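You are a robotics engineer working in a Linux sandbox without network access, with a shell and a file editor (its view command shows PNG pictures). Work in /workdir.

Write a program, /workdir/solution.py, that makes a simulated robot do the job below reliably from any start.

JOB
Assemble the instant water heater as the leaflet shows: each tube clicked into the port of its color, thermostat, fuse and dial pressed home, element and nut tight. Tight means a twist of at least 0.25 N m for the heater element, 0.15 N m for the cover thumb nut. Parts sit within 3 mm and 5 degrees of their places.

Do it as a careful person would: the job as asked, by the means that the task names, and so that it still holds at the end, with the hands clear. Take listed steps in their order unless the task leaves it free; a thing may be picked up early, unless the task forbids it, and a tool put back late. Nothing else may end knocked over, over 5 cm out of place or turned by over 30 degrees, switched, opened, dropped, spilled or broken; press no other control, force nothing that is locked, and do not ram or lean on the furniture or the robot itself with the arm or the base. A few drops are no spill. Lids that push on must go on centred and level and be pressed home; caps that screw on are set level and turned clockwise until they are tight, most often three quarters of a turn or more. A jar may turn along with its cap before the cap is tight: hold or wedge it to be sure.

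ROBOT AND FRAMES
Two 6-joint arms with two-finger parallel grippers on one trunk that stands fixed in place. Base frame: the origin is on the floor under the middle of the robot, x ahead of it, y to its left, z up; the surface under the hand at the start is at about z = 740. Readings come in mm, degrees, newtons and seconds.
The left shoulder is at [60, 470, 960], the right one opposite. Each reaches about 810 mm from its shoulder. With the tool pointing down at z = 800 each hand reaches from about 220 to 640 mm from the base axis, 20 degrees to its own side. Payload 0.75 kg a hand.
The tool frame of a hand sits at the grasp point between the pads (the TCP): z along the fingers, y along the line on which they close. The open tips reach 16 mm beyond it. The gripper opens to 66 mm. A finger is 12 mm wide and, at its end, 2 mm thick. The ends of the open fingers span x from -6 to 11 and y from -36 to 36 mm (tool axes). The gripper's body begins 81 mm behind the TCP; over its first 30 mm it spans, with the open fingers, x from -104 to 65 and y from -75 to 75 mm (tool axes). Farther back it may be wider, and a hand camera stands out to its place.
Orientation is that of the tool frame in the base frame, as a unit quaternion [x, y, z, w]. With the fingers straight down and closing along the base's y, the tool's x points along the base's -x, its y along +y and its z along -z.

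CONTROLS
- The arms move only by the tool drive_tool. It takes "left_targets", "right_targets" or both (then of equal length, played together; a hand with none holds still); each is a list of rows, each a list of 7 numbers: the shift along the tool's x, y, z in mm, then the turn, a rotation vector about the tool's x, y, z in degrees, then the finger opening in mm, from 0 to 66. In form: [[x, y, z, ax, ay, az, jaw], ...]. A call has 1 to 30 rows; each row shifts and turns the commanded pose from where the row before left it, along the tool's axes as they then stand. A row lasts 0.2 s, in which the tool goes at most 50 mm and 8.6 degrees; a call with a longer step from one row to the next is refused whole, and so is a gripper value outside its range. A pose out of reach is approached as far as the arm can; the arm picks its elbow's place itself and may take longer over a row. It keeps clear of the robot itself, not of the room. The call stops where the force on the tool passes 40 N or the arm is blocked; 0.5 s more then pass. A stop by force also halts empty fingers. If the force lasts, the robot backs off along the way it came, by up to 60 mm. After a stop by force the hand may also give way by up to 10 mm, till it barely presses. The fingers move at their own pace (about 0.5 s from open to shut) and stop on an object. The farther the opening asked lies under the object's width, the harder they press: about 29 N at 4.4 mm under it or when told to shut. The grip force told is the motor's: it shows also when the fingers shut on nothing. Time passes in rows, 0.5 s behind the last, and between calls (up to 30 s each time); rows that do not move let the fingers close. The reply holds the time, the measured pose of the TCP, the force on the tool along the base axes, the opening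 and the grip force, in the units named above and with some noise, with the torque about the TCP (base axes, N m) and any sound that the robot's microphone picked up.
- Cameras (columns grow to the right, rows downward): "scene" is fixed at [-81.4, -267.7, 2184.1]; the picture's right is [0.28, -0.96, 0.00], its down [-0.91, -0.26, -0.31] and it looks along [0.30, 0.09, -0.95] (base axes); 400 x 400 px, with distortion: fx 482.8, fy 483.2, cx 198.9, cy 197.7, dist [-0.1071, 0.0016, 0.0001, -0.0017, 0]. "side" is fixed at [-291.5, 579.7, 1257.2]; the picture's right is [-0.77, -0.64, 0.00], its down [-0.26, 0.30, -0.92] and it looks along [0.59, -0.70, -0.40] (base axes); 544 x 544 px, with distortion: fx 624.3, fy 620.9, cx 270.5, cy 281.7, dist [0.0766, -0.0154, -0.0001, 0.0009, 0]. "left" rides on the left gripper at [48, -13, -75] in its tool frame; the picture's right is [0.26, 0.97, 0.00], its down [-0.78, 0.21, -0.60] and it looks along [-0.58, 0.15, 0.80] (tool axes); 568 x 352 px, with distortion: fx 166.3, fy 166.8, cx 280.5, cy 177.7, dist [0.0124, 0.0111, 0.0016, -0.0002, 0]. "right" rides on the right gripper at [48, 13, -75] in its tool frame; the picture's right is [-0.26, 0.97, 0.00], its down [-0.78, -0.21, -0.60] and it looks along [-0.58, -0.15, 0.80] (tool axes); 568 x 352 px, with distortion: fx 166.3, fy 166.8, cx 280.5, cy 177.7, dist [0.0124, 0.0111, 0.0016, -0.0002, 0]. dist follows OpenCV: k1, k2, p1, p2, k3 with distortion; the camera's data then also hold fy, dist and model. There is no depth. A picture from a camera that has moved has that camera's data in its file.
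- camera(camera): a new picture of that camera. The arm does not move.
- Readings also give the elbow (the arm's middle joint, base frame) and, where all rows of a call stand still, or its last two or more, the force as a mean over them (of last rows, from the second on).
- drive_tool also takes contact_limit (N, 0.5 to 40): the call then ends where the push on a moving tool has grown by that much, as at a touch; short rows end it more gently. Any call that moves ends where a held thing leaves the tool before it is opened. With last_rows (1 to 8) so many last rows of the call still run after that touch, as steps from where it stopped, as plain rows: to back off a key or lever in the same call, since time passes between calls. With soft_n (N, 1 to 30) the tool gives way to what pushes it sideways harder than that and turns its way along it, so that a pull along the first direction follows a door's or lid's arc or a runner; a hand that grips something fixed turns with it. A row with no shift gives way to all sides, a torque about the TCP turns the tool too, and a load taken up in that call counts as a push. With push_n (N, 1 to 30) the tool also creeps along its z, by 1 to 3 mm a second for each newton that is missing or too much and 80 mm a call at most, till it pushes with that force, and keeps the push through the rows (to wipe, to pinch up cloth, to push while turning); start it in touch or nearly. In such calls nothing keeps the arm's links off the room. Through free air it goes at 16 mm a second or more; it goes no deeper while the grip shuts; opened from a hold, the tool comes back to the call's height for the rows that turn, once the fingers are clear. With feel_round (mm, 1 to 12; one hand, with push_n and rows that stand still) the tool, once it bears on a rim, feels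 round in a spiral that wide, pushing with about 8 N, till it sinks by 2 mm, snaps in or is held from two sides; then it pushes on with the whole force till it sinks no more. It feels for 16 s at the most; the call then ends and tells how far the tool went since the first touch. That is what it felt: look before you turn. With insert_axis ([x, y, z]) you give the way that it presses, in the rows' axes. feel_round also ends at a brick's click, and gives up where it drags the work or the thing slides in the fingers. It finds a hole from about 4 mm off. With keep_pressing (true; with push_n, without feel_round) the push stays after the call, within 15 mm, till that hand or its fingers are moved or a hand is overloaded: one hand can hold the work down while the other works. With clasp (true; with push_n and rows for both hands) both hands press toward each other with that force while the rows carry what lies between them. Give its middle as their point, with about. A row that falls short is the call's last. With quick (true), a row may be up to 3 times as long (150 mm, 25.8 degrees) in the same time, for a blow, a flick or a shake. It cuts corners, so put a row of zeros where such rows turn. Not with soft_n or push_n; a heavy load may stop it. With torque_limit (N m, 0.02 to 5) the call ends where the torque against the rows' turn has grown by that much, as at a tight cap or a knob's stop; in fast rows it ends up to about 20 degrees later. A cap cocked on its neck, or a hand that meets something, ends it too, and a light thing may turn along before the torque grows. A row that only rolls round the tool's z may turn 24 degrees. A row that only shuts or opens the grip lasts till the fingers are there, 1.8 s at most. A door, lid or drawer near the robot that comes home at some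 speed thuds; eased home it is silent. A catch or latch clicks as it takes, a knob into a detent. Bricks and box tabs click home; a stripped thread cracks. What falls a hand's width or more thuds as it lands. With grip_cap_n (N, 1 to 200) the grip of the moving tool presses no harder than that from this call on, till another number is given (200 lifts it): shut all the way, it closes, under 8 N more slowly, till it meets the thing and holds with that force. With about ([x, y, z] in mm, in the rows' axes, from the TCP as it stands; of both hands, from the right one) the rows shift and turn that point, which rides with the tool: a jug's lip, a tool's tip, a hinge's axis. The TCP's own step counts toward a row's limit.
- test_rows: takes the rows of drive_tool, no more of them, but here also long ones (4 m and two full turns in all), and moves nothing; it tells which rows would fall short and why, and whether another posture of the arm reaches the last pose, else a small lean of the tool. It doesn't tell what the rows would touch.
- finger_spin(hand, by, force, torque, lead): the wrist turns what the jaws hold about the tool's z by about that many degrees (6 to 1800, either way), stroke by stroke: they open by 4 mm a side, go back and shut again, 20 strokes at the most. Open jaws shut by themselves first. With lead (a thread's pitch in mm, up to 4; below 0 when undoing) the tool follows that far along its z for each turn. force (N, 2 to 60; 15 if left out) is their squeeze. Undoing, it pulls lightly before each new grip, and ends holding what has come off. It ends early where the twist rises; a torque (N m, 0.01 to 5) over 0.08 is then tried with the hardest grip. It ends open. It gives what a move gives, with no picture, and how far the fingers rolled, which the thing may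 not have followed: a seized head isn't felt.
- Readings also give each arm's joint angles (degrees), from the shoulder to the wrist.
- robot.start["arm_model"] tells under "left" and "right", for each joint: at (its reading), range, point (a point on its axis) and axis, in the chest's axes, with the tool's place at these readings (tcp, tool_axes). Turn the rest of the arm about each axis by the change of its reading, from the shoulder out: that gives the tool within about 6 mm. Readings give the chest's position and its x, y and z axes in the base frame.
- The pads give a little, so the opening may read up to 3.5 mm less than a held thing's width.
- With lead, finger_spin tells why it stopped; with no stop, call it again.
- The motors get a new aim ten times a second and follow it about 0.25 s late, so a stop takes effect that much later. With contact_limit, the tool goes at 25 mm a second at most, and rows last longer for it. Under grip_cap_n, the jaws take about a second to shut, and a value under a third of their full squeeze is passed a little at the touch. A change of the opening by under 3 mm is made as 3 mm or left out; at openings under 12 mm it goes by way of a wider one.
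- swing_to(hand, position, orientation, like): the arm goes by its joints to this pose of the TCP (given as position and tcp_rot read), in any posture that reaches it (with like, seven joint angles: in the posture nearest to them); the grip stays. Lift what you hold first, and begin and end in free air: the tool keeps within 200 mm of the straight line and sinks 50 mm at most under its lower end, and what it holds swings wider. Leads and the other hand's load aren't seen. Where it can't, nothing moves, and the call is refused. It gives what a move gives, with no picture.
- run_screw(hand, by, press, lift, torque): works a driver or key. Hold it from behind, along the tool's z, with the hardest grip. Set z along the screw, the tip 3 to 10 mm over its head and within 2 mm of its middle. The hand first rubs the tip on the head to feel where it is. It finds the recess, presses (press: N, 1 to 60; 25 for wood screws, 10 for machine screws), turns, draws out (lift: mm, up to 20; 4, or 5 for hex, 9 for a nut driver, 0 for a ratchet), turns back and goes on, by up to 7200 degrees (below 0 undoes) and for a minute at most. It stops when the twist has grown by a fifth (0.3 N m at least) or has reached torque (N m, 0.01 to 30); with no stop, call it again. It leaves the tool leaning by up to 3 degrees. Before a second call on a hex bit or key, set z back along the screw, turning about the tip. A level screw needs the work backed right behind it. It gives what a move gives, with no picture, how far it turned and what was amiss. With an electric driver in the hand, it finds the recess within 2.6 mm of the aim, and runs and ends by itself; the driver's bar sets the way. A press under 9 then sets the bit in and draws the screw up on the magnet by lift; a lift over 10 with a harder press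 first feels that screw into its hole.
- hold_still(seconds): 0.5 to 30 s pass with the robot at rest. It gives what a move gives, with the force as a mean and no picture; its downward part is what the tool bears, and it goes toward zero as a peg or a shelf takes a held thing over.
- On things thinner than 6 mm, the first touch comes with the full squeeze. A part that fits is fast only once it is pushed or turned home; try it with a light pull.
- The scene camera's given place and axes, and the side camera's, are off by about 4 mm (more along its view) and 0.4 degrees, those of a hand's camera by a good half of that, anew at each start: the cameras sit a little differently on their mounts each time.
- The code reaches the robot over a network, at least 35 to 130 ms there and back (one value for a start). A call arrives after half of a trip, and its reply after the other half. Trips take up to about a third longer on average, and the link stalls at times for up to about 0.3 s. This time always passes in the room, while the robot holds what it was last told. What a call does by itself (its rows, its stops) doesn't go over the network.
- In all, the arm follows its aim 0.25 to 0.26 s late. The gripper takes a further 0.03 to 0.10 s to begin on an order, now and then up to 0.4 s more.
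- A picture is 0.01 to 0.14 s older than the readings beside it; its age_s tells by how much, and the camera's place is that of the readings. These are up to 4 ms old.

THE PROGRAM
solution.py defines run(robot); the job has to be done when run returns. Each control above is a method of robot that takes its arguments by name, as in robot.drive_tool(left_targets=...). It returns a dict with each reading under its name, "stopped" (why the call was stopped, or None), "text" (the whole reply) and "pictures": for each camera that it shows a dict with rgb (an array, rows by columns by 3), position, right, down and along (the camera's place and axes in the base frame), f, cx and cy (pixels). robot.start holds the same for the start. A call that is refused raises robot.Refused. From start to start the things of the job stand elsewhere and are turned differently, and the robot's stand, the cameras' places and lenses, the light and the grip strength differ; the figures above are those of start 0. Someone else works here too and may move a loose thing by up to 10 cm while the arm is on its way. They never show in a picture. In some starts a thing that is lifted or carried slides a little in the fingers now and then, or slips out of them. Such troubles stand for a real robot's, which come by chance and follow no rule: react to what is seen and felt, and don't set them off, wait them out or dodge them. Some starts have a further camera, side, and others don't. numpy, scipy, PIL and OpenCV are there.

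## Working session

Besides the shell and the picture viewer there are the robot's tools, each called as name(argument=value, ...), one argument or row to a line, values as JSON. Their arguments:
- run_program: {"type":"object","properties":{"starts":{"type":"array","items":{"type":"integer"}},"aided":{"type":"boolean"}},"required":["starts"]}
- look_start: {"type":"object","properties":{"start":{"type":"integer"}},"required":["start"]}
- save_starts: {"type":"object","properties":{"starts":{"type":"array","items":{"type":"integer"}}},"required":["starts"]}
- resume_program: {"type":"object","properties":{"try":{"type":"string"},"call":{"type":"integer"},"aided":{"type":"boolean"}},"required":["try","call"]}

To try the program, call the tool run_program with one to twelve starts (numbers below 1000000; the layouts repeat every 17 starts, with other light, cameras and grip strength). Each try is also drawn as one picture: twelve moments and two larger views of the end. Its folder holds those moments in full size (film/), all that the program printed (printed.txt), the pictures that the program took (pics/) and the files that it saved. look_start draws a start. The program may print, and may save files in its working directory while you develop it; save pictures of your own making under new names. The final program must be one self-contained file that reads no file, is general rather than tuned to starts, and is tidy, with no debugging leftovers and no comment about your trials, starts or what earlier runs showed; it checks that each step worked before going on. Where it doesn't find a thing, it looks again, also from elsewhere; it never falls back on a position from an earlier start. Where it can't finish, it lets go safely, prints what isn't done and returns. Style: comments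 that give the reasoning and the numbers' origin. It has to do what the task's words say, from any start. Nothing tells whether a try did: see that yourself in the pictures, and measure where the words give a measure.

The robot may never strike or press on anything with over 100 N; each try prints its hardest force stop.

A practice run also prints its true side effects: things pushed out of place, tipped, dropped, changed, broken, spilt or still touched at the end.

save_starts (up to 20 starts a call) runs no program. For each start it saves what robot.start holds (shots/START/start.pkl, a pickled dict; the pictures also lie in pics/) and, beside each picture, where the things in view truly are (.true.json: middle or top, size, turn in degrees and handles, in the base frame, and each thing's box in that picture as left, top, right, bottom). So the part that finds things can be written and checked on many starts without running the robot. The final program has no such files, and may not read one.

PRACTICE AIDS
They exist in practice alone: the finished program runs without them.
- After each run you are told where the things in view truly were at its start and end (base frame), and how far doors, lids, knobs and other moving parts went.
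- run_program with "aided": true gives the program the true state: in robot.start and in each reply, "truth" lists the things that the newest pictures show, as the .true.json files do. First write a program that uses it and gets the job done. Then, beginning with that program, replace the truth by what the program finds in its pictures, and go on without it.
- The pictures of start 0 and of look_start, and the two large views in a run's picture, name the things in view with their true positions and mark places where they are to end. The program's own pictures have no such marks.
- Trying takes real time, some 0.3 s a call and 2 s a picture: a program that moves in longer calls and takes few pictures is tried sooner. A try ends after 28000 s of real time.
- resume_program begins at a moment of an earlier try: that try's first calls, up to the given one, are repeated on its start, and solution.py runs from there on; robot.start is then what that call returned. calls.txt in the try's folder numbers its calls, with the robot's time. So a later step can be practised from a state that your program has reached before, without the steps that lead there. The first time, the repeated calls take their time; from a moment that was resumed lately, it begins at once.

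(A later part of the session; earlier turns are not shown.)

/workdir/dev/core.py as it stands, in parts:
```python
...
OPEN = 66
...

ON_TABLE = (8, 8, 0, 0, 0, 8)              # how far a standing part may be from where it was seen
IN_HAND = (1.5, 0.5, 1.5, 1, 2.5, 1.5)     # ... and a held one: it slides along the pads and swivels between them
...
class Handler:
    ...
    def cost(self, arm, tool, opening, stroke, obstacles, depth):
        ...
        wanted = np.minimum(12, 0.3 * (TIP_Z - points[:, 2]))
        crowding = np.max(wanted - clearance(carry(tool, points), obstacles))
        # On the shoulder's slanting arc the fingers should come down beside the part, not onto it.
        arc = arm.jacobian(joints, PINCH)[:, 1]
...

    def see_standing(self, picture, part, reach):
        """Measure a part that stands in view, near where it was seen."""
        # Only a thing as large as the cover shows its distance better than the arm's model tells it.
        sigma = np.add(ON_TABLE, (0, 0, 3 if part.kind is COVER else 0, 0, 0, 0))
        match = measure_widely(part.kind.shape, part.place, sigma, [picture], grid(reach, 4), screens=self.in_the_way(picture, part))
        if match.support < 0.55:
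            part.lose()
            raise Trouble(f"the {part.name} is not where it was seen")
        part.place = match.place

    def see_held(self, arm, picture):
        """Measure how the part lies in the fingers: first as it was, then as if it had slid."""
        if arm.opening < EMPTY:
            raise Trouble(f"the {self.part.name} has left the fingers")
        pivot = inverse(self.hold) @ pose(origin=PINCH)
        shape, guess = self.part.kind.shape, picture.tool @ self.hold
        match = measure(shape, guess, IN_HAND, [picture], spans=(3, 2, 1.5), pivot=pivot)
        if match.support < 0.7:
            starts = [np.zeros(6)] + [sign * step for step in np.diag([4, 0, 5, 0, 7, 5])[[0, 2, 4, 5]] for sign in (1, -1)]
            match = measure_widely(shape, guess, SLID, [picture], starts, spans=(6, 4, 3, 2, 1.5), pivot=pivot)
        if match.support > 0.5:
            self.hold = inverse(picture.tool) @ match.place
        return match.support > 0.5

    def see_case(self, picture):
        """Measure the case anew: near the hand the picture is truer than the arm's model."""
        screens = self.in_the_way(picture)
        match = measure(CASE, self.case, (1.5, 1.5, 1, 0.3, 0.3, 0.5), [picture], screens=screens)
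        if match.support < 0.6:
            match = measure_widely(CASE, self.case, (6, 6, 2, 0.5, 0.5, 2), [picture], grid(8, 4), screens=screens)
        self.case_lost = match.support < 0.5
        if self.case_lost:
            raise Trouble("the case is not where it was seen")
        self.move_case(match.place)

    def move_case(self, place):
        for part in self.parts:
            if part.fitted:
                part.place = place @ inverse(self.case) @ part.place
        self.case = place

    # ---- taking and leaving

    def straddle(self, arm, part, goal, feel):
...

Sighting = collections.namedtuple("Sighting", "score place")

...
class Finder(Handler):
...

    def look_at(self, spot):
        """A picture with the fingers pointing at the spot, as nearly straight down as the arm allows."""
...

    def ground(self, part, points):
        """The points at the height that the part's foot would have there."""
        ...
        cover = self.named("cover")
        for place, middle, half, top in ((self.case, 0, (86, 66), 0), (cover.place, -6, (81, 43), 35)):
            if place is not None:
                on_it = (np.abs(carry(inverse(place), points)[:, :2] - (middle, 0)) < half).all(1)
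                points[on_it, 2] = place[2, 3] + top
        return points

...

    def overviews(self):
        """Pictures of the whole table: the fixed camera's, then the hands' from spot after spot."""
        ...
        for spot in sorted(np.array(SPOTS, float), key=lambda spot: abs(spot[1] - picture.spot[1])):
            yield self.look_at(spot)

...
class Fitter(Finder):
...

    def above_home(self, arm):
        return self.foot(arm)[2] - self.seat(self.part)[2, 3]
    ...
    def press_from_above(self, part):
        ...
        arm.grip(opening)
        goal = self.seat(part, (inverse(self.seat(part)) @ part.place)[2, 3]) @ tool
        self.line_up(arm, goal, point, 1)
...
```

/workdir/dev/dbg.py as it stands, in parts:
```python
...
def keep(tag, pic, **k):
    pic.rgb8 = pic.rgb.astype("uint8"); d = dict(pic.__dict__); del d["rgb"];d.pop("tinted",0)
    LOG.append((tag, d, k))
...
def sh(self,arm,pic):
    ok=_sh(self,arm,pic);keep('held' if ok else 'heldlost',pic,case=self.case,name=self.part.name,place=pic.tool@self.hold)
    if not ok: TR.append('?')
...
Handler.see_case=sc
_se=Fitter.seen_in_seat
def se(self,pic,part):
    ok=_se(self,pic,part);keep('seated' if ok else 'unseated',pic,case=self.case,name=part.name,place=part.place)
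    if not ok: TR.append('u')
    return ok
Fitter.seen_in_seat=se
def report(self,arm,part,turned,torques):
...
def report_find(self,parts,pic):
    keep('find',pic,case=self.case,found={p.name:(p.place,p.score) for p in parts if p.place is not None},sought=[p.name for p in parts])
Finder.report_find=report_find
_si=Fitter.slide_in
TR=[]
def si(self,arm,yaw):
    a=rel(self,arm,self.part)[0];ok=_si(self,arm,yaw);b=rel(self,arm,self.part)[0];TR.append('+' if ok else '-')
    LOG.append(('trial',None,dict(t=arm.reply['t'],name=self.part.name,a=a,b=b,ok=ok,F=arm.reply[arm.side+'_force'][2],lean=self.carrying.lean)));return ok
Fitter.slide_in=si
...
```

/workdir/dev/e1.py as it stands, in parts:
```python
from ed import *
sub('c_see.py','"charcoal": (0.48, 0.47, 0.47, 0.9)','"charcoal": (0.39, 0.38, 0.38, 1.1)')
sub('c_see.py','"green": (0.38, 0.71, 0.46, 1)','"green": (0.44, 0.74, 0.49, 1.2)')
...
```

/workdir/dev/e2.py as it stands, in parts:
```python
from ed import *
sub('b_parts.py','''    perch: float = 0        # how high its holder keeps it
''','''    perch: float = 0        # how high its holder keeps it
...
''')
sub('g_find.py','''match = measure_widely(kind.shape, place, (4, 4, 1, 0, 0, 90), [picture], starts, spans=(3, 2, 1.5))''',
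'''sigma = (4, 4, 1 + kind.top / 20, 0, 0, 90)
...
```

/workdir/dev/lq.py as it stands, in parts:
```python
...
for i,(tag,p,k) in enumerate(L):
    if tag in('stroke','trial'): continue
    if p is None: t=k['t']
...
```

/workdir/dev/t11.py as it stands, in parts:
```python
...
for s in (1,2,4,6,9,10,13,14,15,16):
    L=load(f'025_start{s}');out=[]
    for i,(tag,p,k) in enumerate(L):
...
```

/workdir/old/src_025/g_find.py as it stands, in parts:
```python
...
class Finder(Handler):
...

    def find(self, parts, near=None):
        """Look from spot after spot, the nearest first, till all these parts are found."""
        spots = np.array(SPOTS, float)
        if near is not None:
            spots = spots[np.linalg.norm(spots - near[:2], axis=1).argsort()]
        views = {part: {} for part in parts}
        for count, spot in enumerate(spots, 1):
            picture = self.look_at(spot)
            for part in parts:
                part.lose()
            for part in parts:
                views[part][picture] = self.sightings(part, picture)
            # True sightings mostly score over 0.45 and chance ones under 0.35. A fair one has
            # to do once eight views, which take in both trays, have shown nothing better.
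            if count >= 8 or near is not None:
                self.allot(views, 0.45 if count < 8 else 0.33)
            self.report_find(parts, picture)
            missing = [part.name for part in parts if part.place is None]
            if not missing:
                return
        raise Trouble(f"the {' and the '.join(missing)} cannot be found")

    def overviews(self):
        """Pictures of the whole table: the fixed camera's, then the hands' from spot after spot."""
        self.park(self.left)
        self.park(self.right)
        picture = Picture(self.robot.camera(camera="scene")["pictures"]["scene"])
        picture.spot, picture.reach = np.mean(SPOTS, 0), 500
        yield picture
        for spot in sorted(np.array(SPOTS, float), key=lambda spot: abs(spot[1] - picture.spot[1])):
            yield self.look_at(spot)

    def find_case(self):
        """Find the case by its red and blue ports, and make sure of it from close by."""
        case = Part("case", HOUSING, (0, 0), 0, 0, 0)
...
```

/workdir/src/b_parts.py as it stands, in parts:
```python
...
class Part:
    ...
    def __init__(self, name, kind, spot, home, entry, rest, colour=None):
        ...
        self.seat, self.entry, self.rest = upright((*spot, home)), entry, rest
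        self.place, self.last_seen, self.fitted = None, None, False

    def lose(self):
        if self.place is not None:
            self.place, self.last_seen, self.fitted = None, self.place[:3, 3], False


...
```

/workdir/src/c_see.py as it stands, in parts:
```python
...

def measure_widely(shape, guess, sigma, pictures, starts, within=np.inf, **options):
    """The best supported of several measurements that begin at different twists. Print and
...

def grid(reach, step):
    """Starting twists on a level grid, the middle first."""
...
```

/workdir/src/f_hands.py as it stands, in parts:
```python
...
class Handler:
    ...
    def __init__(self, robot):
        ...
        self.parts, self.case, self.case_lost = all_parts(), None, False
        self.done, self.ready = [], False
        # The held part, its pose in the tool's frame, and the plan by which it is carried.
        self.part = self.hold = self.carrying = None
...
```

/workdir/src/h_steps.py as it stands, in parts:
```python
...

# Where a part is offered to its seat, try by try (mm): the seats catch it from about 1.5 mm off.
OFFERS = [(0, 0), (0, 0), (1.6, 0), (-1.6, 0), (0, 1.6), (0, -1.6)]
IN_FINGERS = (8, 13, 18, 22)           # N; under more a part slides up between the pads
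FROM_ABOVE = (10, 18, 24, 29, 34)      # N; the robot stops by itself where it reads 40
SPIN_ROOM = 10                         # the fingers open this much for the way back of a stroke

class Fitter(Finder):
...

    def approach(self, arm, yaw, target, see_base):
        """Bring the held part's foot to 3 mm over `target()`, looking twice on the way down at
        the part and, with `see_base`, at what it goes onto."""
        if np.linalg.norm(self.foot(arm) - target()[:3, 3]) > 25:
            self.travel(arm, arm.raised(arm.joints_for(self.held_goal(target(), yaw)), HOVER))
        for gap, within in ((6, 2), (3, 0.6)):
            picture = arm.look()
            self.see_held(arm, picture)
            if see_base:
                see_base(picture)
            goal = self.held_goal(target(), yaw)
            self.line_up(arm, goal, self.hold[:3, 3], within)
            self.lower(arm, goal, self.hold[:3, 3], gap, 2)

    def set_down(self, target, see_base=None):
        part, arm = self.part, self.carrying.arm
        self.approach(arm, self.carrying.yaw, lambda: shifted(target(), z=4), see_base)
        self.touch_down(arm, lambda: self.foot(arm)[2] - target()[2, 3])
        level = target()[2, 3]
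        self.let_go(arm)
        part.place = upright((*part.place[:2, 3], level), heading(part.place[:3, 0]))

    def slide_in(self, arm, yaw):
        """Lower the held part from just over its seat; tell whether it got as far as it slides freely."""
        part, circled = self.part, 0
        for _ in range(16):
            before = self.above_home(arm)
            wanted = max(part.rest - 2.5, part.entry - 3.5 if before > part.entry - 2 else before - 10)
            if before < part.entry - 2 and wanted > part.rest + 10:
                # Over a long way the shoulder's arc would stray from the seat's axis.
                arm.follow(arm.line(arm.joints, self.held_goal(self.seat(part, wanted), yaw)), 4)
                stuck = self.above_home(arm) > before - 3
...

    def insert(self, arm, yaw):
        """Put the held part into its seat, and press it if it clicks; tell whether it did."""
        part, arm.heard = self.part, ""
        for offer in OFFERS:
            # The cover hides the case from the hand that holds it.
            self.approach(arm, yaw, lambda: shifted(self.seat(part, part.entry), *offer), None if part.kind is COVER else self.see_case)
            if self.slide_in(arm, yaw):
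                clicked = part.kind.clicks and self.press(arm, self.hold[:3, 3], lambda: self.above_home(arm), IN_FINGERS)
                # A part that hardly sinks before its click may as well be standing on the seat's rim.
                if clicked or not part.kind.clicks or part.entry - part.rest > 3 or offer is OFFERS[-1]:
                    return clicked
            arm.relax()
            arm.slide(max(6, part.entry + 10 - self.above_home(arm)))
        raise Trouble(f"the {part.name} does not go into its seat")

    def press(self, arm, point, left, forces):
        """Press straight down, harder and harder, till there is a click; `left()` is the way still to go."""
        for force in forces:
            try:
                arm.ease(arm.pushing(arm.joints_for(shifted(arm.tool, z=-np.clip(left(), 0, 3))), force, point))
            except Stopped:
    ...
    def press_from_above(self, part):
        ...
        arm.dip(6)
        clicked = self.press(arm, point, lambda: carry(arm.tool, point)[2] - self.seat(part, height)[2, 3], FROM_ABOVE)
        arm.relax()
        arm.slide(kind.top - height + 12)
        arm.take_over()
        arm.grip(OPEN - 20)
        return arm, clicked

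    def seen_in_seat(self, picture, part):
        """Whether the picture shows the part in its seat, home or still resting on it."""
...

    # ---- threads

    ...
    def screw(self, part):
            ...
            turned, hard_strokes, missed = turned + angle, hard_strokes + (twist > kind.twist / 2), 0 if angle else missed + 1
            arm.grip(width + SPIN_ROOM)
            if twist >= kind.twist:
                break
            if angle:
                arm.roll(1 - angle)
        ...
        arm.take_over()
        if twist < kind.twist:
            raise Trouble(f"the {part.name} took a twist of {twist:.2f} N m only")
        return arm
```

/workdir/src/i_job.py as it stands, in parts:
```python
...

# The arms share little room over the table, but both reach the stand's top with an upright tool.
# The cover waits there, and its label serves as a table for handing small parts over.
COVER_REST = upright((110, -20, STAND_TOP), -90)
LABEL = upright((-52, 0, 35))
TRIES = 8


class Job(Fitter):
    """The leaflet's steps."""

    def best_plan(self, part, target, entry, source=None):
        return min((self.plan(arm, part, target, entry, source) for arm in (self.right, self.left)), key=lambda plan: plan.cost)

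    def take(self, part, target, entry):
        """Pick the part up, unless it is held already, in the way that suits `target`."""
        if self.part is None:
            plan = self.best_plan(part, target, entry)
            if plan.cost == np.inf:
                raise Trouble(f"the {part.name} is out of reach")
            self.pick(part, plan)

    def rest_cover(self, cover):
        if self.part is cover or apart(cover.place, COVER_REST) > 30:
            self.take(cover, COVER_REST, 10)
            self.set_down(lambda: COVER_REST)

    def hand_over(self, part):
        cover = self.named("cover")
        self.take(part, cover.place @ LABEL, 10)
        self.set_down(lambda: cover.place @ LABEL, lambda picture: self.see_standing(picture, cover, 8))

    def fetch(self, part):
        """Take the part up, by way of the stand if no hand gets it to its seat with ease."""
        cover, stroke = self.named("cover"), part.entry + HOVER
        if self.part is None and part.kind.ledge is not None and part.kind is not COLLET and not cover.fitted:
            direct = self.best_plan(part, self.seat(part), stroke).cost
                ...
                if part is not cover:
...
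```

```bash
cd /workdir/dev && cat > e3.py <<'E'
from ed import *
# ---- finder
between('g_find.py','    def look_at','    def ground','''    def arm_for(self, point):
        return self.right if point[1] < 75 else self.left

    def look_at(self, spot):
        """A picture with the fingers pointing at the spot, as nearly straight down as the arm
        allows; None if it can't be had."""
        arm = self.arm_for(spot)
        for lean in (0, 8, -8, 16, -16, 24, -24, 32, -32, 40):
            axes = tool_axes(heading(spot - arm.shoulder[:2]), lean)
            tool = pose(axes, (*spot, TRAY) + axes[:, 2] * (VIEW_HEIGHT - TRAY) / axes[2, 2])
            if arm.reaches(tool, bend=24):
                picture = self.look_from(arm, tool)
                picture.spot, picture.reach = spot, VIEW_REACH
                return picture

    def spots_by(self, point):
        """Two spots just beyond a point: looking at them, the hand has it in view clear of the fingers."""
        outward = about_z(heading(point - self.arm_for(point).shoulder))
        return [(point + outward @ (45, side, 0))[:2] for side in (-45, 45)]

''')
sub('g_find.py','''        for place, middle, half, top in ((self.case, 0, (86, 66), 0), (cover.place, -6, (81, 43), 35)):
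            if place is not None:
                on_it = (np.abs(carry(inverse(place), points)[:, :2] - (middle, 0)) < half).all(1)
                points[on_it, 2] = place[2, 3] + top
''','''        for place, middle, half, top in ((self.case, 0, (86, 66), 0), (cover.place, -6, (81, 43), 35)):
            if place is not None:
                on_it = (np.abs(carry(inverse(place), points)[:, :2] - (middle, 0)) < half).all(1)
                points[on_it, 2] = place[2, 3] + top
''')
sub('g_find.py','''    def overviews(self):''','''    def find(self, parts, near=None):
        """Look from spot after spot, the nearest first, till all these parts are found."""
        spots, followed = list(np.array(SPOTS, float)), []
        if near is not None:
            spots = self.spots_by(near) + sorted(spots, key=lambda spot: np.linalg.norm(spot - near[:2]))
        for part in parts:
            part.lose()
        views = {part: {} for part in parts}
        while spots and views:
            picture = self.look_at(spots.pop(0))
            for part in views if picture else ():
                views[part][picture] = self.sightings(part, picture)
            # With nothing to go by, nothing is settled before both trays have been seen.
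            if near is None and len(spots) > len(SPOTS) - 8 and not followed:
                continue
            self.allot(views, SURE)
            self.report_find(parts, picture)
            views = {part: views[part] for part in views if part.place is None}
            hints = [sighting for part in views for sighting in itertools.chain(*views[part].values())
                     if sighting.score > FAIR and self.vacant(part, sighting.place)
                     and all(apart(sighting.place, place) > 20 for place in followed)]
            if hints and len(followed) < 4:
                followed.append(max(hints, key=lambda sighting: sighting.score).place)
                spots[:0] = self.spots_by(followed[-1][:3, 3])
        self.allot(views, FAIR)

    def locate(self, part):
        if part.place is None:
            self.find([part], part.last_seen)
        if part.place is None:
            raise Trouble(f"the {part.name} cannot be found")
        return part.place

    def overviews(self):''')
sub('g_find.py','''            yield self.look_at(spot)''','''            yield from filter(None, [self.look_at(spot)])''')
sub('g_find.py','''Sighting = collections''','''# A sighting's score is the share of its edges that show, times how well its colours do. Over two
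# views, parts score 0.45 or more but for glare or shade; print and shadows seldom reach 0.35.
SURE, FAIR = 0.45, 0.36

Sighting = collections''')
# ---- handler
sub('f_hands.py','''        crowding = np.max(wanted - clearance(carry(tool, points), obstacles))
''','''        room = clearance(carry(tool, points), obstacles)
        if room.min() < -6:
            return np.inf
        crowding = np.max(wanted - room)
''')
between('f_hands.py','    def see_standing','    def see_held','''    def see_standing(self, picture, part, reach):
        """Measure a part that stands in view, within about `reach` of where it was seen."""
        kind = part.kind
        # Only a large thing shows its distance better than the arm's model tells it.
        sigma = np.add(ON_TABLE, (0, 0, 3 if kind in (COVER, ELEMENT, TUBE) else 0, 0, 0, 0))
        match = measure_widely(kind.shape, part.place, sigma, [picture], grid(reach, 4), within=1.5 * reach,
                               screens=self.in_the_way(picture, part) + ([] if part.fitted else kind.holder(part.place)))
        if match.support < 0.55:
            part.lose()
            raise Trouble(f"the {part.name} is not where it was seen")
        part.place = match.place

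''')
between('f_hands.py','    def see_held','    def move_case','''    def see_held(self, arm, picture):
        """Measure how the part lies in the fingers: first as it was, then as if it had slid."""
        if arm.opening < EMPTY:
            raise Trouble(f"the {self.part.name} has left the fingers")
        pivot, in_hand, slid = inverse(self.hold) @ pose(origin=PINCH), IN_HAND, SLID
        if self.part.kind.top < 20 and self.part.kind is not GASKET:
            # A tenth of a pixel in a small part's size is a millimetre in its distance, so that is left alone.
            pivot = pivot @ pose(about_y(-np.degrees(np.arctan2(*(arm.mount[:3, 3] - PINCH)[[0, 2]] * [1, -1]))))
            in_hand, slid = np.multiply((IN_HAND, SLID), (1, 1, 0.15, 1, 1, 1))
        shape, guess = self.part.kind.shape, picture.tool @ self.hold
        match = measure(shape, guess, in_hand, [picture], spans=(3, 2, 1.5), pivot=pivot)
        if match.support < 0.7:
            starts = [sign * step for step in np.diag(slid)[[0, 2, 4, 5]] for sign in (1, -1)]
            other = measure_widely(shape, guess, slid, [picture], [np.zeros(6), *starts], spans=(6, 4, 3, 2, 1.5), pivot=pivot)
            match = other if other.support > match.support + 0.12 else match
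        if match.support > 0.5:
            self.hold = inverse(picture.tool) @ match.place
        return match.support > 0.5

    def see_case(self, picture):
        """Measure the case anew: near the hand the picture is truer than the arm's model."""
        screens = self.in_the_way(picture)
        match = measure(CASE, self.case, (1.5, 1.5, 1, 0.3, 0.3, 0.5), [picture], screens=screens)
        if match.support < 0.6:
            # The case stands loose, and tightening a thread can turn it by some degrees.
            starts = [(*start[:5], turn) for start in grid(7, 7) for turn in (0, -4, 4)]
            match = measure_widely(CASE, self.case, (6, 6, 2, 0.5, 0.5, 4), [picture], starts, spans=(7, 4, 3, 2, 1.5), screens=screens)
        self.case_lost = match.support < 0.5
        if self.case_lost:
            raise Trouble("the case is not where it was seen")
        self.move_case(match.place)

''')
sub('b_parts.py','''        self.place, self.last_seen, self.fitted = None, None, False

    def lose(self):
        if self.place is not None:
            self.place, self.last_seen, self.fitted = None, self.place[:3, 3], False
''','''        self.place = self.last_seen = None
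        # It stands in its seat; it can no longer be taken out; it has clicked or is tight.
        self.fitted = self.caught = self.fast = False

    def lose(self):
        if self.place is not None and not self.fitted:
            self.place, self.last_seen = None, self.place[:3, 3]
''')
E
python3 e3.py && ./mk.sh full && cat > t13.py <<'E'
from vw import *
import core
# replay of the in-hand and standing measurements with the new code
class A: pass
def replay(s,names):
    L=load(f'025_start{s}');R=FakeRobot(s%17);H=Handler(R);out=[]
    prev={}
    for i,(tag,p,k) in enumerate(L):
        if p is None or k.get('name') not in names: continue
        part=H.named(k['name'])
        if tag=='standing':
            if prev.get('tag')=='standing' and prev['name']==k['name'] and i-prev['i']<16:
                part.place=prev['place'].copy();part.place[2,3]=k['place'][2,3];H.part=None
                try: H.see_standing(p,part,4);out.append(f"s{i}:{np.linalg.norm((part.place-k['place'])[:3,3]):.1f}")
                except Trouble: out.append(f"s{i}:LOST")
                part.place=None
        if tag in('held','heldlost') and prev.get('name')==k['name']:
            if prev['tag']=='standing':
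                g=[kk for t,pp,kk in L[prev['i']:i] if t=='grip']
                if not g: continue
                H.hold=inverse(g[0]['tool'])@prev['place'];H.hold[1,3]+=part.kind.aside-carry(H.hold,(0,0,part.kind.grip))[1];out.append('|'+k['name'][:3]+str(H.hold[:3,3].round().astype(int).tolist()))
            H.part=part;a=A();a.opening=20;a.mount=inverse(p.tool)@p.camera
            ok=H.see_held(a,p);out.append(('' if ok else '?')+'%.0f,%.0f'%tuple(H.hold[[0,2],3])+'(%.0f,%.0f)'%tuple((inverse(p.tool)@k['place'])[[0,2],3]))
        prev=dict(tag=tag,i=i,name=k['name'],place=k['place'])
    print(s,*out)
for s in (1,4,6,9,10,13,14,15,16): replay(s,['fuse'])
for s in (4,13): replay(s,[n for n in KN if n!='fuse'])
E
python3 t13.py
```

```text
1 s414:0.0 |fus[4, 0, 24] 3,23(3,24) 3,23(2,24) s448:6.1 |fus[1, 0, 23] 11,26(-4,24) ?11,26(-3,24) 2,26(-1,30) -4,23(0,31) -4,23(-2,35) -5,23(-1,35) -5,23(2,34) -5,22(5,34) -5,23(4,36) -5,23(7,36) -5,23(0,39) -5,23(3,39) s575:0.0 s587:LOST s614:LOST
4 s422:0.0 |fus[4, 0, 23] 4,23(4,24) 4,23(4,24) s455:0.0 |fus[3, 0, 22] 2,22(2,24) 2,22(2,25) 2,22(2,23) 2,22(2,23)
6 s469:0.0 |fus[3, 0, 24] 4,24(4,22) 3,24(4,23) s509:0.0 |fus[4, 0, 23] 3,23(3,23) 3,23(3,23)
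9 s434:0.0 |fus[5, 0, 23] 4,23(4,23) 4,23(4,23) s470:0.0 |fus[4, 0, 23] 5,24(5,23) 5,24(5,23)
10 s418:0.0 |fus[3, 0, 24] 2,24(2,24) 2,24(2,23) s459:0.0 |fus[2, 0, 24] 1,24(-1,30) 1,24(-0,29) ?1,24(-4,33) 2,24(-4,32) 2,24(-3,30) 3,24(-2,31) 2,24(-2,30) 2,24(-2,30) -0,23(-1,27) -0,23(-1,27) -0,23(-1,27) -0,23(-1,27)
13 s384:0.0 |fus[0, 0, 22] 1,22(0,23) 1,22(0,23) s421:0.1 |fus[3, 0, 22] 3,22(3,23) 3,22(3,22)
14 s463:0.0 |fus[5, 0, 23] 6,23(6,23) 5,23(5,24) s510:5.8 |fus[2, 0, 22] 12,26(-5,24) ?12,26(-5,25) ?12,26(-10,27) ?12,26(-10,27) ?12,26(-10,26) ?12,26(-9,26) ?12,26(-10,26) 16,24(-10,25) ?16,24(-10,24) ?16,24(-10,24) ?16,24(-12,22) 12,22(-12,22) s630:0.0 |fus[4, 0, 23] ?4,23(5,21) 4,23(9,21) 4,23(15,19) 5,23(7,20) 5,23(5,20) 5,23(2,26)
15 s583:0.0 |fus[4, 0, 22] 3,21(3,22) 3,21(3,22) s620:0.1 |fus[2, 0, 25] 2,24(2,24) 2,24(2,24)
16 s412:0.0 |fus[2, 0, 22] 3,23(4,21) 3,23(4,22) s451:0.4 |fus[2, 0, 24] 3,24(3,24) 3,24(3,24) 4,24(3,25) 4,24(3,25)
4 s46:0.0 |gas[4, 18, 19] 5,19(5,19) 5,18(5,18) s92:0.0 |gas[5, 18, 20] 4,18(4,18) 4,18(4,18) s122:1.1 |ele[21, -1, 85] 24,83(24,83) 24,83(24,83) s159:0.1 s306:0.0 |cov[2, 0, 54] 4,54(4,54) 4,54(4,54) s341:0.0 |the[2, 0, 22] 4,23(4,23) s383:0.0 |the[3, 0, 23] 2,24(2,24) 2,24(2,24) s433:0.0 s509:0.0 |col[4, 0, 25] 4,25(4,25) 4,25(5,24) s564:0.0 |col[5, 0, 25] 5,25(5,25) 5,25(5,24) s620:0.0 |col[3, 0, 24] 3,24(3,24) 3,24(3,24) s670:0.0 |cov[2, 0, 51] 4,52(4,52) 4,52(4,52) s714:0.0 |thu[6, 0, 20] 5,20(5,21) 5,20(5,21) s742:0.0 s967:0.0 |dia[4, 0, 21] 4,21(4,21) 4,21(4,21) s998:0.9 |blu[30, 0, 88] 30,88(30,88) 31,88(31,88) s1028:1.0 |whi[23, 0, 90] 24,90(24,90) 24,91(24,91) s1062:0.8 |red[16, -1, 91] 16,91(16,91) 16,91(16,91)
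13 s46:0.0 |gas[3, 18, 19] 3,20(3,20) 4,19(4,19) s79:0.2 |ele[15, 0, 87] 21,86(21,86) 17,87(17,87) s119:0.1 s272:0.0 |cov[3, 0, 54] 5,54(5,54) 5,54(5,54) s307:0.0 |the[3, 0, 24] 5,24(5,24) s344:0.1 |the[2, 0, 22] 2,23(2,23) 2,23(2,23) s399:0.0 s461:0.0 |col[1, 0, 25] 2,25(2,25) 2,25(3,24) s515:0.0 |col[2, 0, 23] 3,23(3,23) 3,23(3,23) s566:0.0 |col[3, 0, 24] 5,24(4,25) 5,24(4,25) s613:0.0 |cov[3, 0, 54] 2,54(2,54) 2,54(2,54) s657:LOST |thu[4, 0, 21] ?4,21(4,21) 1,20(-0,25) 3,21(-1,33) ?3,21(3,35) s723:0.0 |thu[4, 0, 21] 5,21(5,21) 5,21(5,21) 4,21(4,21) 4,21(4,21) 4,21(4,20) 4,21(4,20) 4,20(4,19) 4,20(4,20) 4,20(4,19) 4,20(4,19) 4,20(4,19) 4,20(4,19) 4,20(4,19) 4,20(4,19) 4,20(4,19) 4,20(4,19) 4,20(4,19) 4,20(4,19) 4,20(4,19) 4,20(4,19) 3,19(4,19) 4,19(4,19) 4,20(4,21) 4,20(3,21) 4,20(3,21) 4,20(4,21) 4,20(4,21) 4,20(4,21) 4,20(4,20) 4,20(5,20) 5,20(7,16) ?5,20(7,16) ?5,20(7,16) ?5,20(7,16) ?5,20(7,16) ?5,20(7,16) ?5,20(7,16) ?5,20(7,16) ?5,20(7,16) ?5,20(7,16)
```

```bash
cd /workdir/dev && cat > e4.py <<'E'
from ed import *
between('c_see.py','def measure_widely','def grid','''def measure_widely(shape, guess, sigma, pictures, starts, within=np.inf, pivot=np.eye(4), **options):
    """The best supported of several measurements that begin at different twists. Print and
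    glare lend chance support to wrong poses, so one `within` mm off the guess counts 40 % less."""
    def merit(match):
        off = np.linalg.norm(((match.place - guess) @ pivot)[:3, 3])
        return match.support * np.sqrt(match.count) * np.exp(-(off / within) ** 2 / 2)

    return max((measure(shape, guess, sigma, pictures, start=start, pivot=pivot, **options) for start in starts), key=merit)


''')
sub('f_hands.py','''[np.zeros(6), *starts], spans=(6, 4, 3, 2, 1.5), pivot=pivot)''','''[np.zeros(6), *starts], 8, pivot, spans=(6, 4, 3, 2, 1.5))''')
E
python3 e4.py && ./mk.sh full && sed -i 's/^for s in (1,4,6,9,10,13,14,15,16)/for s in (1,10,14)/;/^for s in (4,13)/d' t13.py && python3 t13.py; cat > t14.py <<'E'
from fake import *
for s in (0,1,3,5,8,9,12,14):
    H=Job(FakeRobot(s));H.case=upright((420,-100,PLATE));c=H.named('cover');f=H.named('fuse');out=[]
    for rest,spot in ((upright((110,-20,STAND_TOP),-90),(-52,0,35)),(upright((124,60,STAND_TOP),-90),(48,-14,35)),(upright((110,-20,STAND_TOP),90),(48,-14,35)),(upright((120,40,STAND_TOP),-90),(48,-14,35))):
        c.place=rest;f.place=rest@upright(spot)
        out.append(' '.join('%.1f'%H.plan(a,p,p.place,10).cost for p in (c,f) for a in (H.left,H.right)))
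    print(s,H.left.shoulder.round(),H.right.shoulder.round(),' | '.join(out))
E
python3 t14.py
```

```text
1 s414:0.0 |fus[4, 0, 24] 3,23(3,24) 3,23(2,24) s448:6.1 |fus[1, 0, 23] -2,21(-4,24) -2,22(-3,24) -1,22(-1,30) -1,22(0,31) -3,21(-2,35) -3,21(-1,35) -3,21(2,34) -3,20(5,34) -2,20(4,36) -2,20(7,36) -3,20(0,39) -3,19(3,39) s575:0.0 s587:LOST s614:LOST
10 s418:0.0 |fus[3, 0, 24] 2,24(2,24) 2,24(2,23) s459:0.0 |fus[2, 0, 24] 1,24(-1,30) 1,24(-0,29) ?1,24(-4,33) 2,24(-4,32) 2,24(-3,30) 3,24(-2,31) 2,24(-2,30) 2,24(-2,30) -0,23(-1,27) -0,23(-1,27) -0,23(-1,27) -0,23(-1,27)
14 s463:0.0 |fus[5, 0, 23] 6,23(6,23) 5,23(5,24) s510:5.8 |fus[2, 0, 22] ?2,22(-5,24) -2,21(-5,25) -5,18(-10,27) -6,16(-10,27) -6,16(-10,26) -6,16(-9,26) ?-6,16(-10,26) -7,15(-10,25) -7,15(-10,24) -7,15(-10,24) -8,15(-12,22) -8,15(-12,22) s630:0.0 |fus[4, 0, 23] 5,23(5,21) ?5,23(9,21) ?5,23(15,19) 6,23(7,20) 5,23(5,20) 6,23(2,26)
0 [ 60. 470. 960.] [  60. -470.  960.] 0.3 0.3 0.3 0.3 | 0.3 0.3 0.3 0.3 | 0.3 0.3 0.3 0.3 | 0.3 0.3 0.2 0.3
1 [ 60. 470. 960.] [  60. -470.  960.] 0.3 0.3 0.3 0.3 | 0.3 0.3 0.3 0.3 | 0.3 0.3 0.3 0.3 | 0.3 0.3 0.2 0.3
3 [ 60. 470. 960.] [  60. -470.  960.] 0.3 0.3 0.3 0.3 | 0.3 0.3 0.3 0.3 | 0.3 0.3 0.3 0.3 | 0.3 0.3 0.2 0.3
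5 [ 60. 470. 960.] [  60. -470.  960.] 0.3 0.3 0.3 0.3 | 0.3 0.3 0.3 0.3 | 0.3 0.3 0.3 0.3 | 0.3 0.3 0.2 0.3
8 [ 60. 470. 960.] [  60. -470.  960.] 0.3 0.3 0.3 0.3 | 0.3 0.3 0.3 0.3 | 0.3 0.3 0.3 0.3 | 0.3 0.3 0.2 0.3
9 [ 60. 470. 960.] [  60. -470.  960.] 0.3 0.3 0.3 0.3 | 0.3 0.3 0.3 0.3 | 0.3 0.3 0.3 0.3 | 0.3 0.3 0.2 0.3
12 [ 60. 470. 960.] [  60. -470.  960.] 0.3 0.3 0.3 0.3 | 0.3 0.3 0.3 0.3 | 0.3 0.3 0.3 0.3 | 0.3 0.3 0.2 0.3
14 [ 60. 470. 960.] [  60. -470.  960.] 0.3 0.3 0.3 0.3 | 0.3 0.3 0.3 0.3 | 0.3 0.3 0.3 0.3 | 0.3 0.3 0.2 0.3
```

```bash
cd /workdir/dev && cat > e5.py <<'E'
from ed import *
sub('f_hands.py','''            # A tenth of a pixel in a small part's size is a millimetre in its distance, so that is left alone.
            pivot = pivot @ pose(about_y(-np.degrees(np.arctan2(*(arm.mount[:3, 3] - PINCH)[[0, 2]] * [1, -1]))))
            in_hand, slid = np.multiply((IN_HAND, SLID), (1, 1, 0.15, 1, 1, 1))
''','''            # A tenth of a pixel in a small part's size is a millimetre in its depth; the touch before the grip told that better.
            in_hand, slid = np.multiply((IN_HAND, SLID), (1, 1, 0.15, 1, 1, 1))
''')
sub('f_hands.py','''        self.done, self.ready = [], False
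''','')
between('h_steps.py','# Where a part is offered','SPIN_ROOM','''# Where a part is offered to its seat, try by try (mm): the seats catch it from about 1.5 mm off.
OFFERS = [(0, 0), (0, 0), (1.6, 0), (-1.6, 0), (0, 1.6), (0, -1.6), (0, 0)]
IN_FINGERS = (8, 13, 18, 22, 26)       # N; under more a part slides up between the pads
FROM_ABOVE = (10, 18, 24, 29, 34)      # N; the robot stops by itself where it reads 40
''')
between('h_steps.py','    def approach','    def slide_in','''    def approach(self, arm, yaw, target, see_base):
        """Bring the held part's foot to 3 mm over `target()`, looking again and again on the way
        down at the part and, with `see_base`, at what it goes onto."""
        def goal_seen():
            picture = arm.look()
            self.see_held(arm, picture)
            if see_base:
                see_base(picture)
            return self.held_goal(target(), yaw)

        if np.linalg.norm(self.foot(arm) - target()[:3, 3]) > 25:
            self.travel(arm, arm.raised(arm.joints_for(self.held_goal(target(), yaw)), HOVER), stay_high=True)
            above = arm.raised(arm.joints_for(goal_seen()), HOVER)
            if np.abs(above - arm.joints).max() > 0.3:
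                arm.follow(np.linspace(arm.joints, above, 4), 25)
        for gap, within in ((6, 2), (3, 0.6)):
            goal = goal_seen()
            self.line_up(arm, goal, self.hold[:3, 3], within)
            self.lower(arm, goal, self.hold[:3, 3], gap, 2)

    def set_down(self, target, see_base=None):
        part, arm = self.part, self.carrying.arm
        self.approach(arm, self.carrying.yaw, lambda: shifted(target(), z=part.kind.draw - 2), see_base)
        if part.kind.draw > 12:
            arm.slide(8 - part.kind.draw, 4)
        self.touch_down(arm, lambda: self.foot(arm)[2] - target()[2, 3])
        level = target()[2, 3]
        self.let_go(arm)
        part.place = upright((*part.place[:2, 3], level), heading(part.place[:3, 0]))

''')
between('h_steps.py','    def insert','    def press(','''    def insert(self, arm, yaw):
        """Put the held part into its seat, and press it if it clicks; tell whether it is in."""
        part, arm.heard = self.part, ""
        for count, offer in enumerate(OFFERS, 1):
            # The cover hides the case from the hand that holds it.
            self.approach(arm, yaw, lambda: shifted(self.seat(part, part.entry), *offer), None if part.kind is COVER else self.see_case)
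            if self.slide_in(arm, yaw):
                if part.kind.clicks and self.press(arm, self.hold[:3, 3], lambda: self.above_home(arm), IN_FINGERS):
                    part.fitted = part.caught = part.fast = True
                # On the rim of a shallow seat a part stands hardly higher than in it. That shows
                # on the wide gasket; the others are let go without a click only as a last resort.
                if part.fast or part.entry - part.rest > 3:
                    return True
                if self.in_seat(arm.look(), part) is not None if part.kind is GASKET else part.regripped and count == len(OFFERS):
                    return True
            arm.relax()
            arm.slide(max(6, part.entry + 10 - self.above_home(arm)))
        return False

''')
between('h_steps.py','    def seen_in_seat','    # ---- threads','''    def in_seat(self, picture, part):
        """The part's pose if the picture shows it in its seat, home or still resting on it."""
        self.see_case(picture)
        kind, seat = part.kind, self.seat(part)
        guess = seat if kind.keyed else upright(seat[:3, 3], heading(part.place[:3, 0]))
        starts = [(0, 0, z, 0, 0, turn) for z in {0, part.rest} for turn in ((0, -15, 15) if kind is ELEMENT else (0,))]
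        # A gasket that misses lies beside its seat; the other parts can only stand too high.
        sigma = (2, 2, 0.3, 0.3, 0.3, 8) if kind is GASKET else (0.3, 0.3, 5, 0.3, 0.3, 8)
        match = measure_widely(kind.shape, guess, sigma, [picture], starts, screens=self.solids(part) + placed(CASE.solids, self.case))
        offset = (inverse(seat) @ match.place)[:3, 3]
        if match.support > 0.5 and np.hypot(*offset[:2]) < 2 and -3 < offset[2] < part.rest + 3:
            return match.place

    def see_seated(self, arm, part):
        """Make sure that a part is in its seat: from where the hand is, else from over that seat."""
        for view in (None, *CHECKS):
            picture = self.view_case(arm, self.case @ upright((*part.seat[:2, 3], 0)), *view) if view else arm.look()
            place = self.in_seat(picture, part) if picture else None
            if place is not None:
                part.place, part.fitted = place, True
                return
        part.fitted = part.caught
        raise Trouble(f"the {part.name} is not seen in its seat")

''')
sub('h_steps.py','''SPIN_ROOM = 10 ''','''CHECKS = [(0, 10, 0, 0, 90), (60, 10, 0, 0, 90), (-60, 10, 0, 0, 90)]       # views of a seat, given as in SURVEY
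SPIN_ROOM = 10 ''')
sub('h_steps.py','''            arm.grip(width + SPIN_ROOM)
            if twist >= kind.twist:
                break
''','''            part.caught, part.fast = part.caught or turned > 360, twist >= kind.twist
            arm.grip(width + SPIN_ROOM)
            if part.fast:
                break
''')
sub('h_steps.py','''        if twist < kind.twist:
            raise Trouble(f"the {part.name} took a twist of {twist:.2f} N m only")
        return arm
''','''        if not part.fast:
            raise Trouble(f"the {part.name} took a twist of {twist:.2f} N m only")
''')
sub('h_steps.py','''        clicked = self.press(arm, point, lambda: carry(arm.tool, point)[2] - self.seat(part, height)[2, 3], FROM_ABOVE)
''','''        if self.press(arm, point, lambda: carry(arm.tool, point)[2] - self.seat(part, height)[2, 3], FROM_ABOVE):
            part.caught = part.fast = True
''')
sub('h_steps.py','''        arm.grip(OPEN - 20)
        return arm, clicked
''','''        arm.grip(OPEN - 20)
        if not part.fast:
            self.see_seated(arm, part)
''')
sub('b_parts.py','''        self.fitted = self.caught = self.fast = False
''','''        self.fitted = self.caught = self.fast = False
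        self.regripped = False
''')
between('i_job.py','# The arms share','','''# The arms share little room over the table, but both reach the stand's top with an upright tool.
# The cover waits there, and the plain end of its top serves as a table for handing small parts over.
COVER_REST = upright((120, 40, STAND_TOP), -90)
PLAIN_END = upright((48, -14, 35))
TRIES = 8


class Job(Fitter):
    """The leaflet's steps."""

    def __init__(self, robot):
        super().__init__(robot)
        self.done = []

    def best_plan(self, part, target, entry, source=None):
        return min((self.plan(arm, part, target, entry, source) for arm in (self.right, self.left)), key=lambda plan: plan.cost)

    def take(self, part, target, entry):
        """Pick the part up, unless it is held already, in the way that suits `target`."""
        if self.part is None:
            self.locate(part)
            plan = self.best_plan(part, target, entry)
            if plan.cost == np.inf:
                part.lose()
                raise Trouble(f"the {part.name} is out of reach")
            self.pick(part, plan)

    def rest_cover(self, cover):
        if self.part is cover or apart(self.locate(cover), COVER_REST) > 30:
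            self.take(cover, COVER_REST, 10)
            self.set_down(lambda: COVER_REST)

    def hand_over(self, part):
        cover = self.named("cover")
        self.take(part, self.locate(cover) @ PLAIN_END, 10)
        self.set_down(lambda: cover.place @ PLAIN_END, lambda picture: self.see_standing(picture, cover, 8))

    def fetch(self, part):
        """Take the part up, by way of the stand if no hand gets it to its seat with ease."""
        cover, stroke = self.named("cover"), part.entry + HOVER
        if self.part is None and part.kind.ledge is not None and not cover.fitted:
            self.locate(part)
            direct = self.best_plan(part, self.seat(part), stroke).cost
            stop = COVER_REST if part is cover else COVER_REST @ PLAIN_END
            if direct > 8 and self.arm_for(part.place[:3, 3]) is self.left and self.best_plan(part, self.seat(part), stroke, stop).cost + 6 < direct:
                self.persist(cover, self.rest_cover)
                if part is not cover:
                    self.persist(part, self.hand_over)
        self.take(part, self.seat(part), stroke)

    def put_in(self, part):
        self.fetch(part)
        arm = self.carrying.arm
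        if not self.insert(arm, self.carrying.yaw):
            if part.kind.ledge is not None:
                # The next try begins with a fresh grip.
                self.put_back()
                part.regripped = True
            raise Trouble(f"the {part.name} does not go into its seat")
        self.let_go(arm)
        if not part.fast:
            self.see_seated(arm, part)

    def install(self, part):
        """One step of the leaflet, from wherever an earlier attempt left off."""
        kind = part.kind
        if not part.fitted:
            self.put_in(part)
        elif self.holds(self.carrying.arm):
            self.let_go(self.carrying.arm)
        elif not part.fast:
            self.see_seated(self.right, part)
        if kind.twist:
            if not part.fast:
                self.screw(part)
            self.see_seated(self.right, part)
        # A part that should click gets a second pressing if it stays silent.
        for _ in range(kind.clicks + 1 if kind.face else 0):
            if not part.fast:
                self.press_from_above(part)
        if kind.clicks and part.fast:
            part.place = self.seat(part)
        # A click is proof enough; else the picture, which is good to a millimetre, has to show the part down.
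        height = (inverse(self.seat(part)) @ part.place)[2, 3]
        if height > 2.5:
            part.fitted, part.fast = part.caught, False
            raise Trouble(f"the {part.name} stands {height:.1f} mm high")
        self.note_done(part, height, part.fast and kind.clicks)

    def draw_back(self):
        """Get the hands clear after a trouble. What is still held stays held, unless it is fast."""
        for arm in (self.right, self.left):
            if arm.parked:
                continue
            if self.holds(arm) and (self.part.fast or arm.opening < EMPTY):
                self.part.place = arm.tool @ self.hold
                self.part.lose()
                self.part = None
            if arm.jaw == 0 and not self.holds(arm):
                arm.grip(max(arm.opening + 11, 20))
            arm.take_over()
            arm.slide(np.clip(self.part.entry + 10 - self.above_home(arm), 25, 90) if self.holds(arm) else 30)

    def persist(self, part, step):
        """Do a step, beginning anew as often as need be."""
        for attempt in range(TRIES):
            try:
                if attempt:
                    self.draw_back()
                if self.case_lost:
                    self.find_case()
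                if attempt == TRIES // 2 and part:
                    # Perhaps one part has been taken for another.
                    self.find([other for other in self.parts if not other.fitted and other is not self.part])
                return step(part)
            except Trouble as trouble:
                print(f"Trouble: {trouble}.")
                self.note_trouble()
        raise GivenUp

    def get_ready(self, _):
        for arm in (self.right, self.left):
            arm.take_over()
        self.find_case()
        self.survey(self.right)
        self.survey(self.left)
        self.find(self.parts)

    def assemble(self):
        def farthest_first(parts):
            return sorted(parts, key=lambda part: -np.linalg.norm(self.seat(part)[:3, 3] - self.right.shoulder))

        self.persist(None, self.get_ready)
        # Within a step of the leaflet the far ports come first, so the hand needn't reach past a tube.
        self.parts = [part for _, alike in itertools.groupby(self.parts, lambda part: part.kind) for part in farthest_first(alike)]
        for part in self.parts:
            self.persist(part, self.install)
            self.done.append(part)

    def put_back(self):
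        if self.part:
            origin = self.part.place
            self.set_down(lambda: origin)

    def leave(self):
        """Put back what is still held, and take both hands away."""
        for step in (self.draw_back, self.put_back, lambda: self.park(self.right), lambda: self.park(self.left)):
            try:
                step()
            except Trouble as trouble:
                print(f"Trouble: {trouble}.")


def run(robot):
    job = Job(robot)
    try:
        job.assemble()
    except GivenUp:
        print("Not done:", ", ".join(part.name for part in job.parts if part not in job.done))
    job.leave()
''')
sub('i_job.py','''        elif self.holds(self.carrying.arm):
            self.let_go(self.carrying.arm)
''','')
s=open('dbg.py').read()
s=s.replace('''_se=Fitter.seen_in_seat
def se(self,pic,part):
    ok=_se(self,pic,part);keep('seated' if ok else 'unseated',pic,case=self.case,name=part.name,place=part.place)
    if not ok: TR.append('u')
    return ok
Fitter.seen_in_seat=se''','''_se=Fitter.in_seat
def se(self,pic,part):
    pl=_se(self,pic,part);ok=pl is not None;keep('seated' if ok else 'unseated',pic,case=self.case,name=part.name,place=pl if ok else self.seat(part))
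    if not ok: TR.append('u')
    return pl
Fitter.in_seat=se''')
s=s.replace("sought=[p.name for p in parts])","sought=[p.name for p in parts])\n_la=Finder.look_at\ndef la(self,spot):\n    pic=_la(self,spot)\n    if pic: keep('over',pic,case=self.case)\n    return pic\nFinder.look_at=la")
s=s.replace("keep('find',pic,case=self.case,found","LOG.append(('find',None,dict(t=now(self),found").replace("sought=[p.name for p in parts])","sought=[p.name for p in parts])))")
s=s.replace("rgb8 = pic.rgb.astype(\"uint8\"); d = dict(pic.__dict__)","rgb8 = pic.__dict__.get('rgb8',pic.rgb.astype(\"uint8\")); d = dict(pic.__dict__)")
open('dbg.py','w').write(s)
E
python3 e5.py && ./mk.sh full; grep -n "find'" dbg.py; sed -i "s/if tag in('stroke','trial'): continue/if tag in('stroke','trial','find','done'): continue/" lq.py
```

```text
74:    LOG.append(('find',None,dict(t=now(self),found={p.name:(p.place,p.score) for p in parts if p.place is not None},sought=[p.name for p in parts])))
```

```bash
cd /workdir/dev && cat > e6.py <<'E'
from ed import *
between('i_job.py','            direct = self.best_plan','                self.persist(cover','''            stop = COVER_REST if part is cover else COVER_REST @ PLAIN_END
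            direct, onward = (self.best_plan(part, self.seat(part), stroke, source) for source in (part.place, stop))
            if direct.cost > max(8, onward.cost + 6) and self.best_plan(part, stop, 10).arm is not onward.arm:
''')
sub('h_steps.py','''        for view in (None, *CHECKS):''','''        for view in CHECKS if arm.parked else (None, *CHECKS):''')
between('h_steps.py','                if part.fast or part.entry','            arm.relax()','''                if (part.fast or part.entry - part.rest > 3 or (part.regripped and count == len(OFFERS))
                        or (part.kind is GASKET and self.in_seat(arm.look(), part) is not None)):
                    return True
''')
between('i_job.py','        # A part that should click gets','    def draw_back','''        if kind.face and not part.fast:
            self.press_from_above(part)
        if kind.face and not part.fast and (kind.clicks or self.height(part) > 1.5):
            self.press_from_above(part)
        # A click is proof enough; else the picture, which is good to a millimetre, has to show the part down.
        if kind.clicks and part.fast:
            part.place = self.seat(part)
        if self.height(part) > 2.5:
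            part.fitted, part.fast = part.caught, False
            raise Trouble(f"the {part.name} stands {self.height(part):.1f} mm high")
        self.note_done(part, self.height(part), part.fast and kind.clicks)

''')
sub('h_steps.py','''    def above_home(self, arm):''','''    def height(self, part):
        return part.place[2, 3] - self.seat(part)[2, 3]

    def above_home(self, arm):''')
sub('h_steps.py','self.seat(part, (inverse(self.seat(part)) @ part.place)[2, 3])','self.seat(part, self.height(part))')
between('i_job.py','            if self.holds(arm) and (self.part.fast','            arm.slide(np.clip','''            if self.holds(arm) and self.part.fast:
                self.part = None
            if arm.jaw == 0 and not self.holds(arm):
                arm.grip(max(arm.opening + 11, 20))
            arm.take_over()
            if self.holds(arm) and arm.opening < EMPTY:
                self.part.place = arm.tool @ self.hold
                self.part.lose()
                self.part = None
''')
E
python3 e6.py && ./mk.sh full && cat > lint.py <<'E'
import ast,builtins,sys
src=open(sys.argv[1]).read();t=ast.parse(src)
names=set(dir(builtins));attrs=set();used=set()
for n in ast.walk(t):
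    if isinstance(n,(ast.FunctionDef,ast.ClassDef)): names.add(n.name);attrs.add(n.name)
    if isinstance(n,ast.arg): names.add(n.arg)
    if isinstance(n,ast.Name) and isinstance(n.ctx,ast.Store): names.add(n.id);attrs.add(n.id)
    if isinstance(n,ast.alias): names.add((n.asname or n.name).split('.')[0])
    if isinstance(n,ast.ExceptHandler) and n.name: names.add(n.name)
    if isinstance(n,ast.Attribute) and isinstance(n.ctx,ast.Store): attrs.add(n.attr)
for n in ast.walk(t):
    if isinstance(n,ast.Name) and isinstance(n.ctx,ast.Load):
        used.add(n.id)
        if n.id not in names: print('undefined',n.id,n.lineno)
    if isinstance(n,ast.Attribute) and isinstance(n.ctx,ast.Load):
        used.add(n.attr)
        if isinstance(n.value,ast.Name) and n.value.id in('self','arm','part','kind','job','picture','match','cover') and n.attr not in attrs: print('no attr',n.value.id,n.attr,n.lineno)
print('unused',[n.name for n in ast.walk(t) if isinstance(n,(ast.FunctionDef,ast.ClassDef)) and n.name not in used and not n.name.startswith('__')],[x.id for n in t.body if isinstance(n,ast.Assign) for x in ast.walk(n) if isinstance(x,ast.Name) and x.id not in used])
print('long',[i+1 for i,l in enumerate(src.split('\n')) if len(l)>130])
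E
python3 lint.py core.py; sed -n '/def insert/,/def press(/p' core.py
```

```text
no attr self note_done 1618
no attr self report_find 1226
no attr self report 1515
no attr self note_trouble 1650
unused [] []
long [654, 881, 887, 1008, 1097, 1371, 1437, 1667]
    def insert(self, arm, yaw):
        """Put the held part into its seat, and press it if it clicks; tell whether it is in."""
        part, arm.heard = self.part, ""
        for count, offer in enumerate(OFFERS, 1):
            # The cover hides the case from the hand that holds it.
            self.approach(arm, yaw, lambda: shifted(self.seat(part, part.entry), *offer), None if part.kind is COVER else self.see_case)
            if self.slide_in(arm, yaw):
                if part.kind.clicks and self.press(arm, self.hold[:3, 3], lambda: self.above_home(arm), IN_FINGERS):
                    part.fitted = part.caught = part.fast = True
                # On the rim of a shallow seat a part stands hardly higher than in it. That shows
                # on the wide gasket; the others are let go without a click only as a last resort.
                if (part.fast or part.entry - part.rest > 3 or (part.regripped and count == len(OFFERS))
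                        or (part.kind is GASKET and self.in_seat(arm.look(), part) is not None)):
                    return True
            arm.relax()
            arm.slide(max(6, part.entry + 10 - self.above_home(arm)))
        return False

    def press(self, arm, point, left, forces):
```

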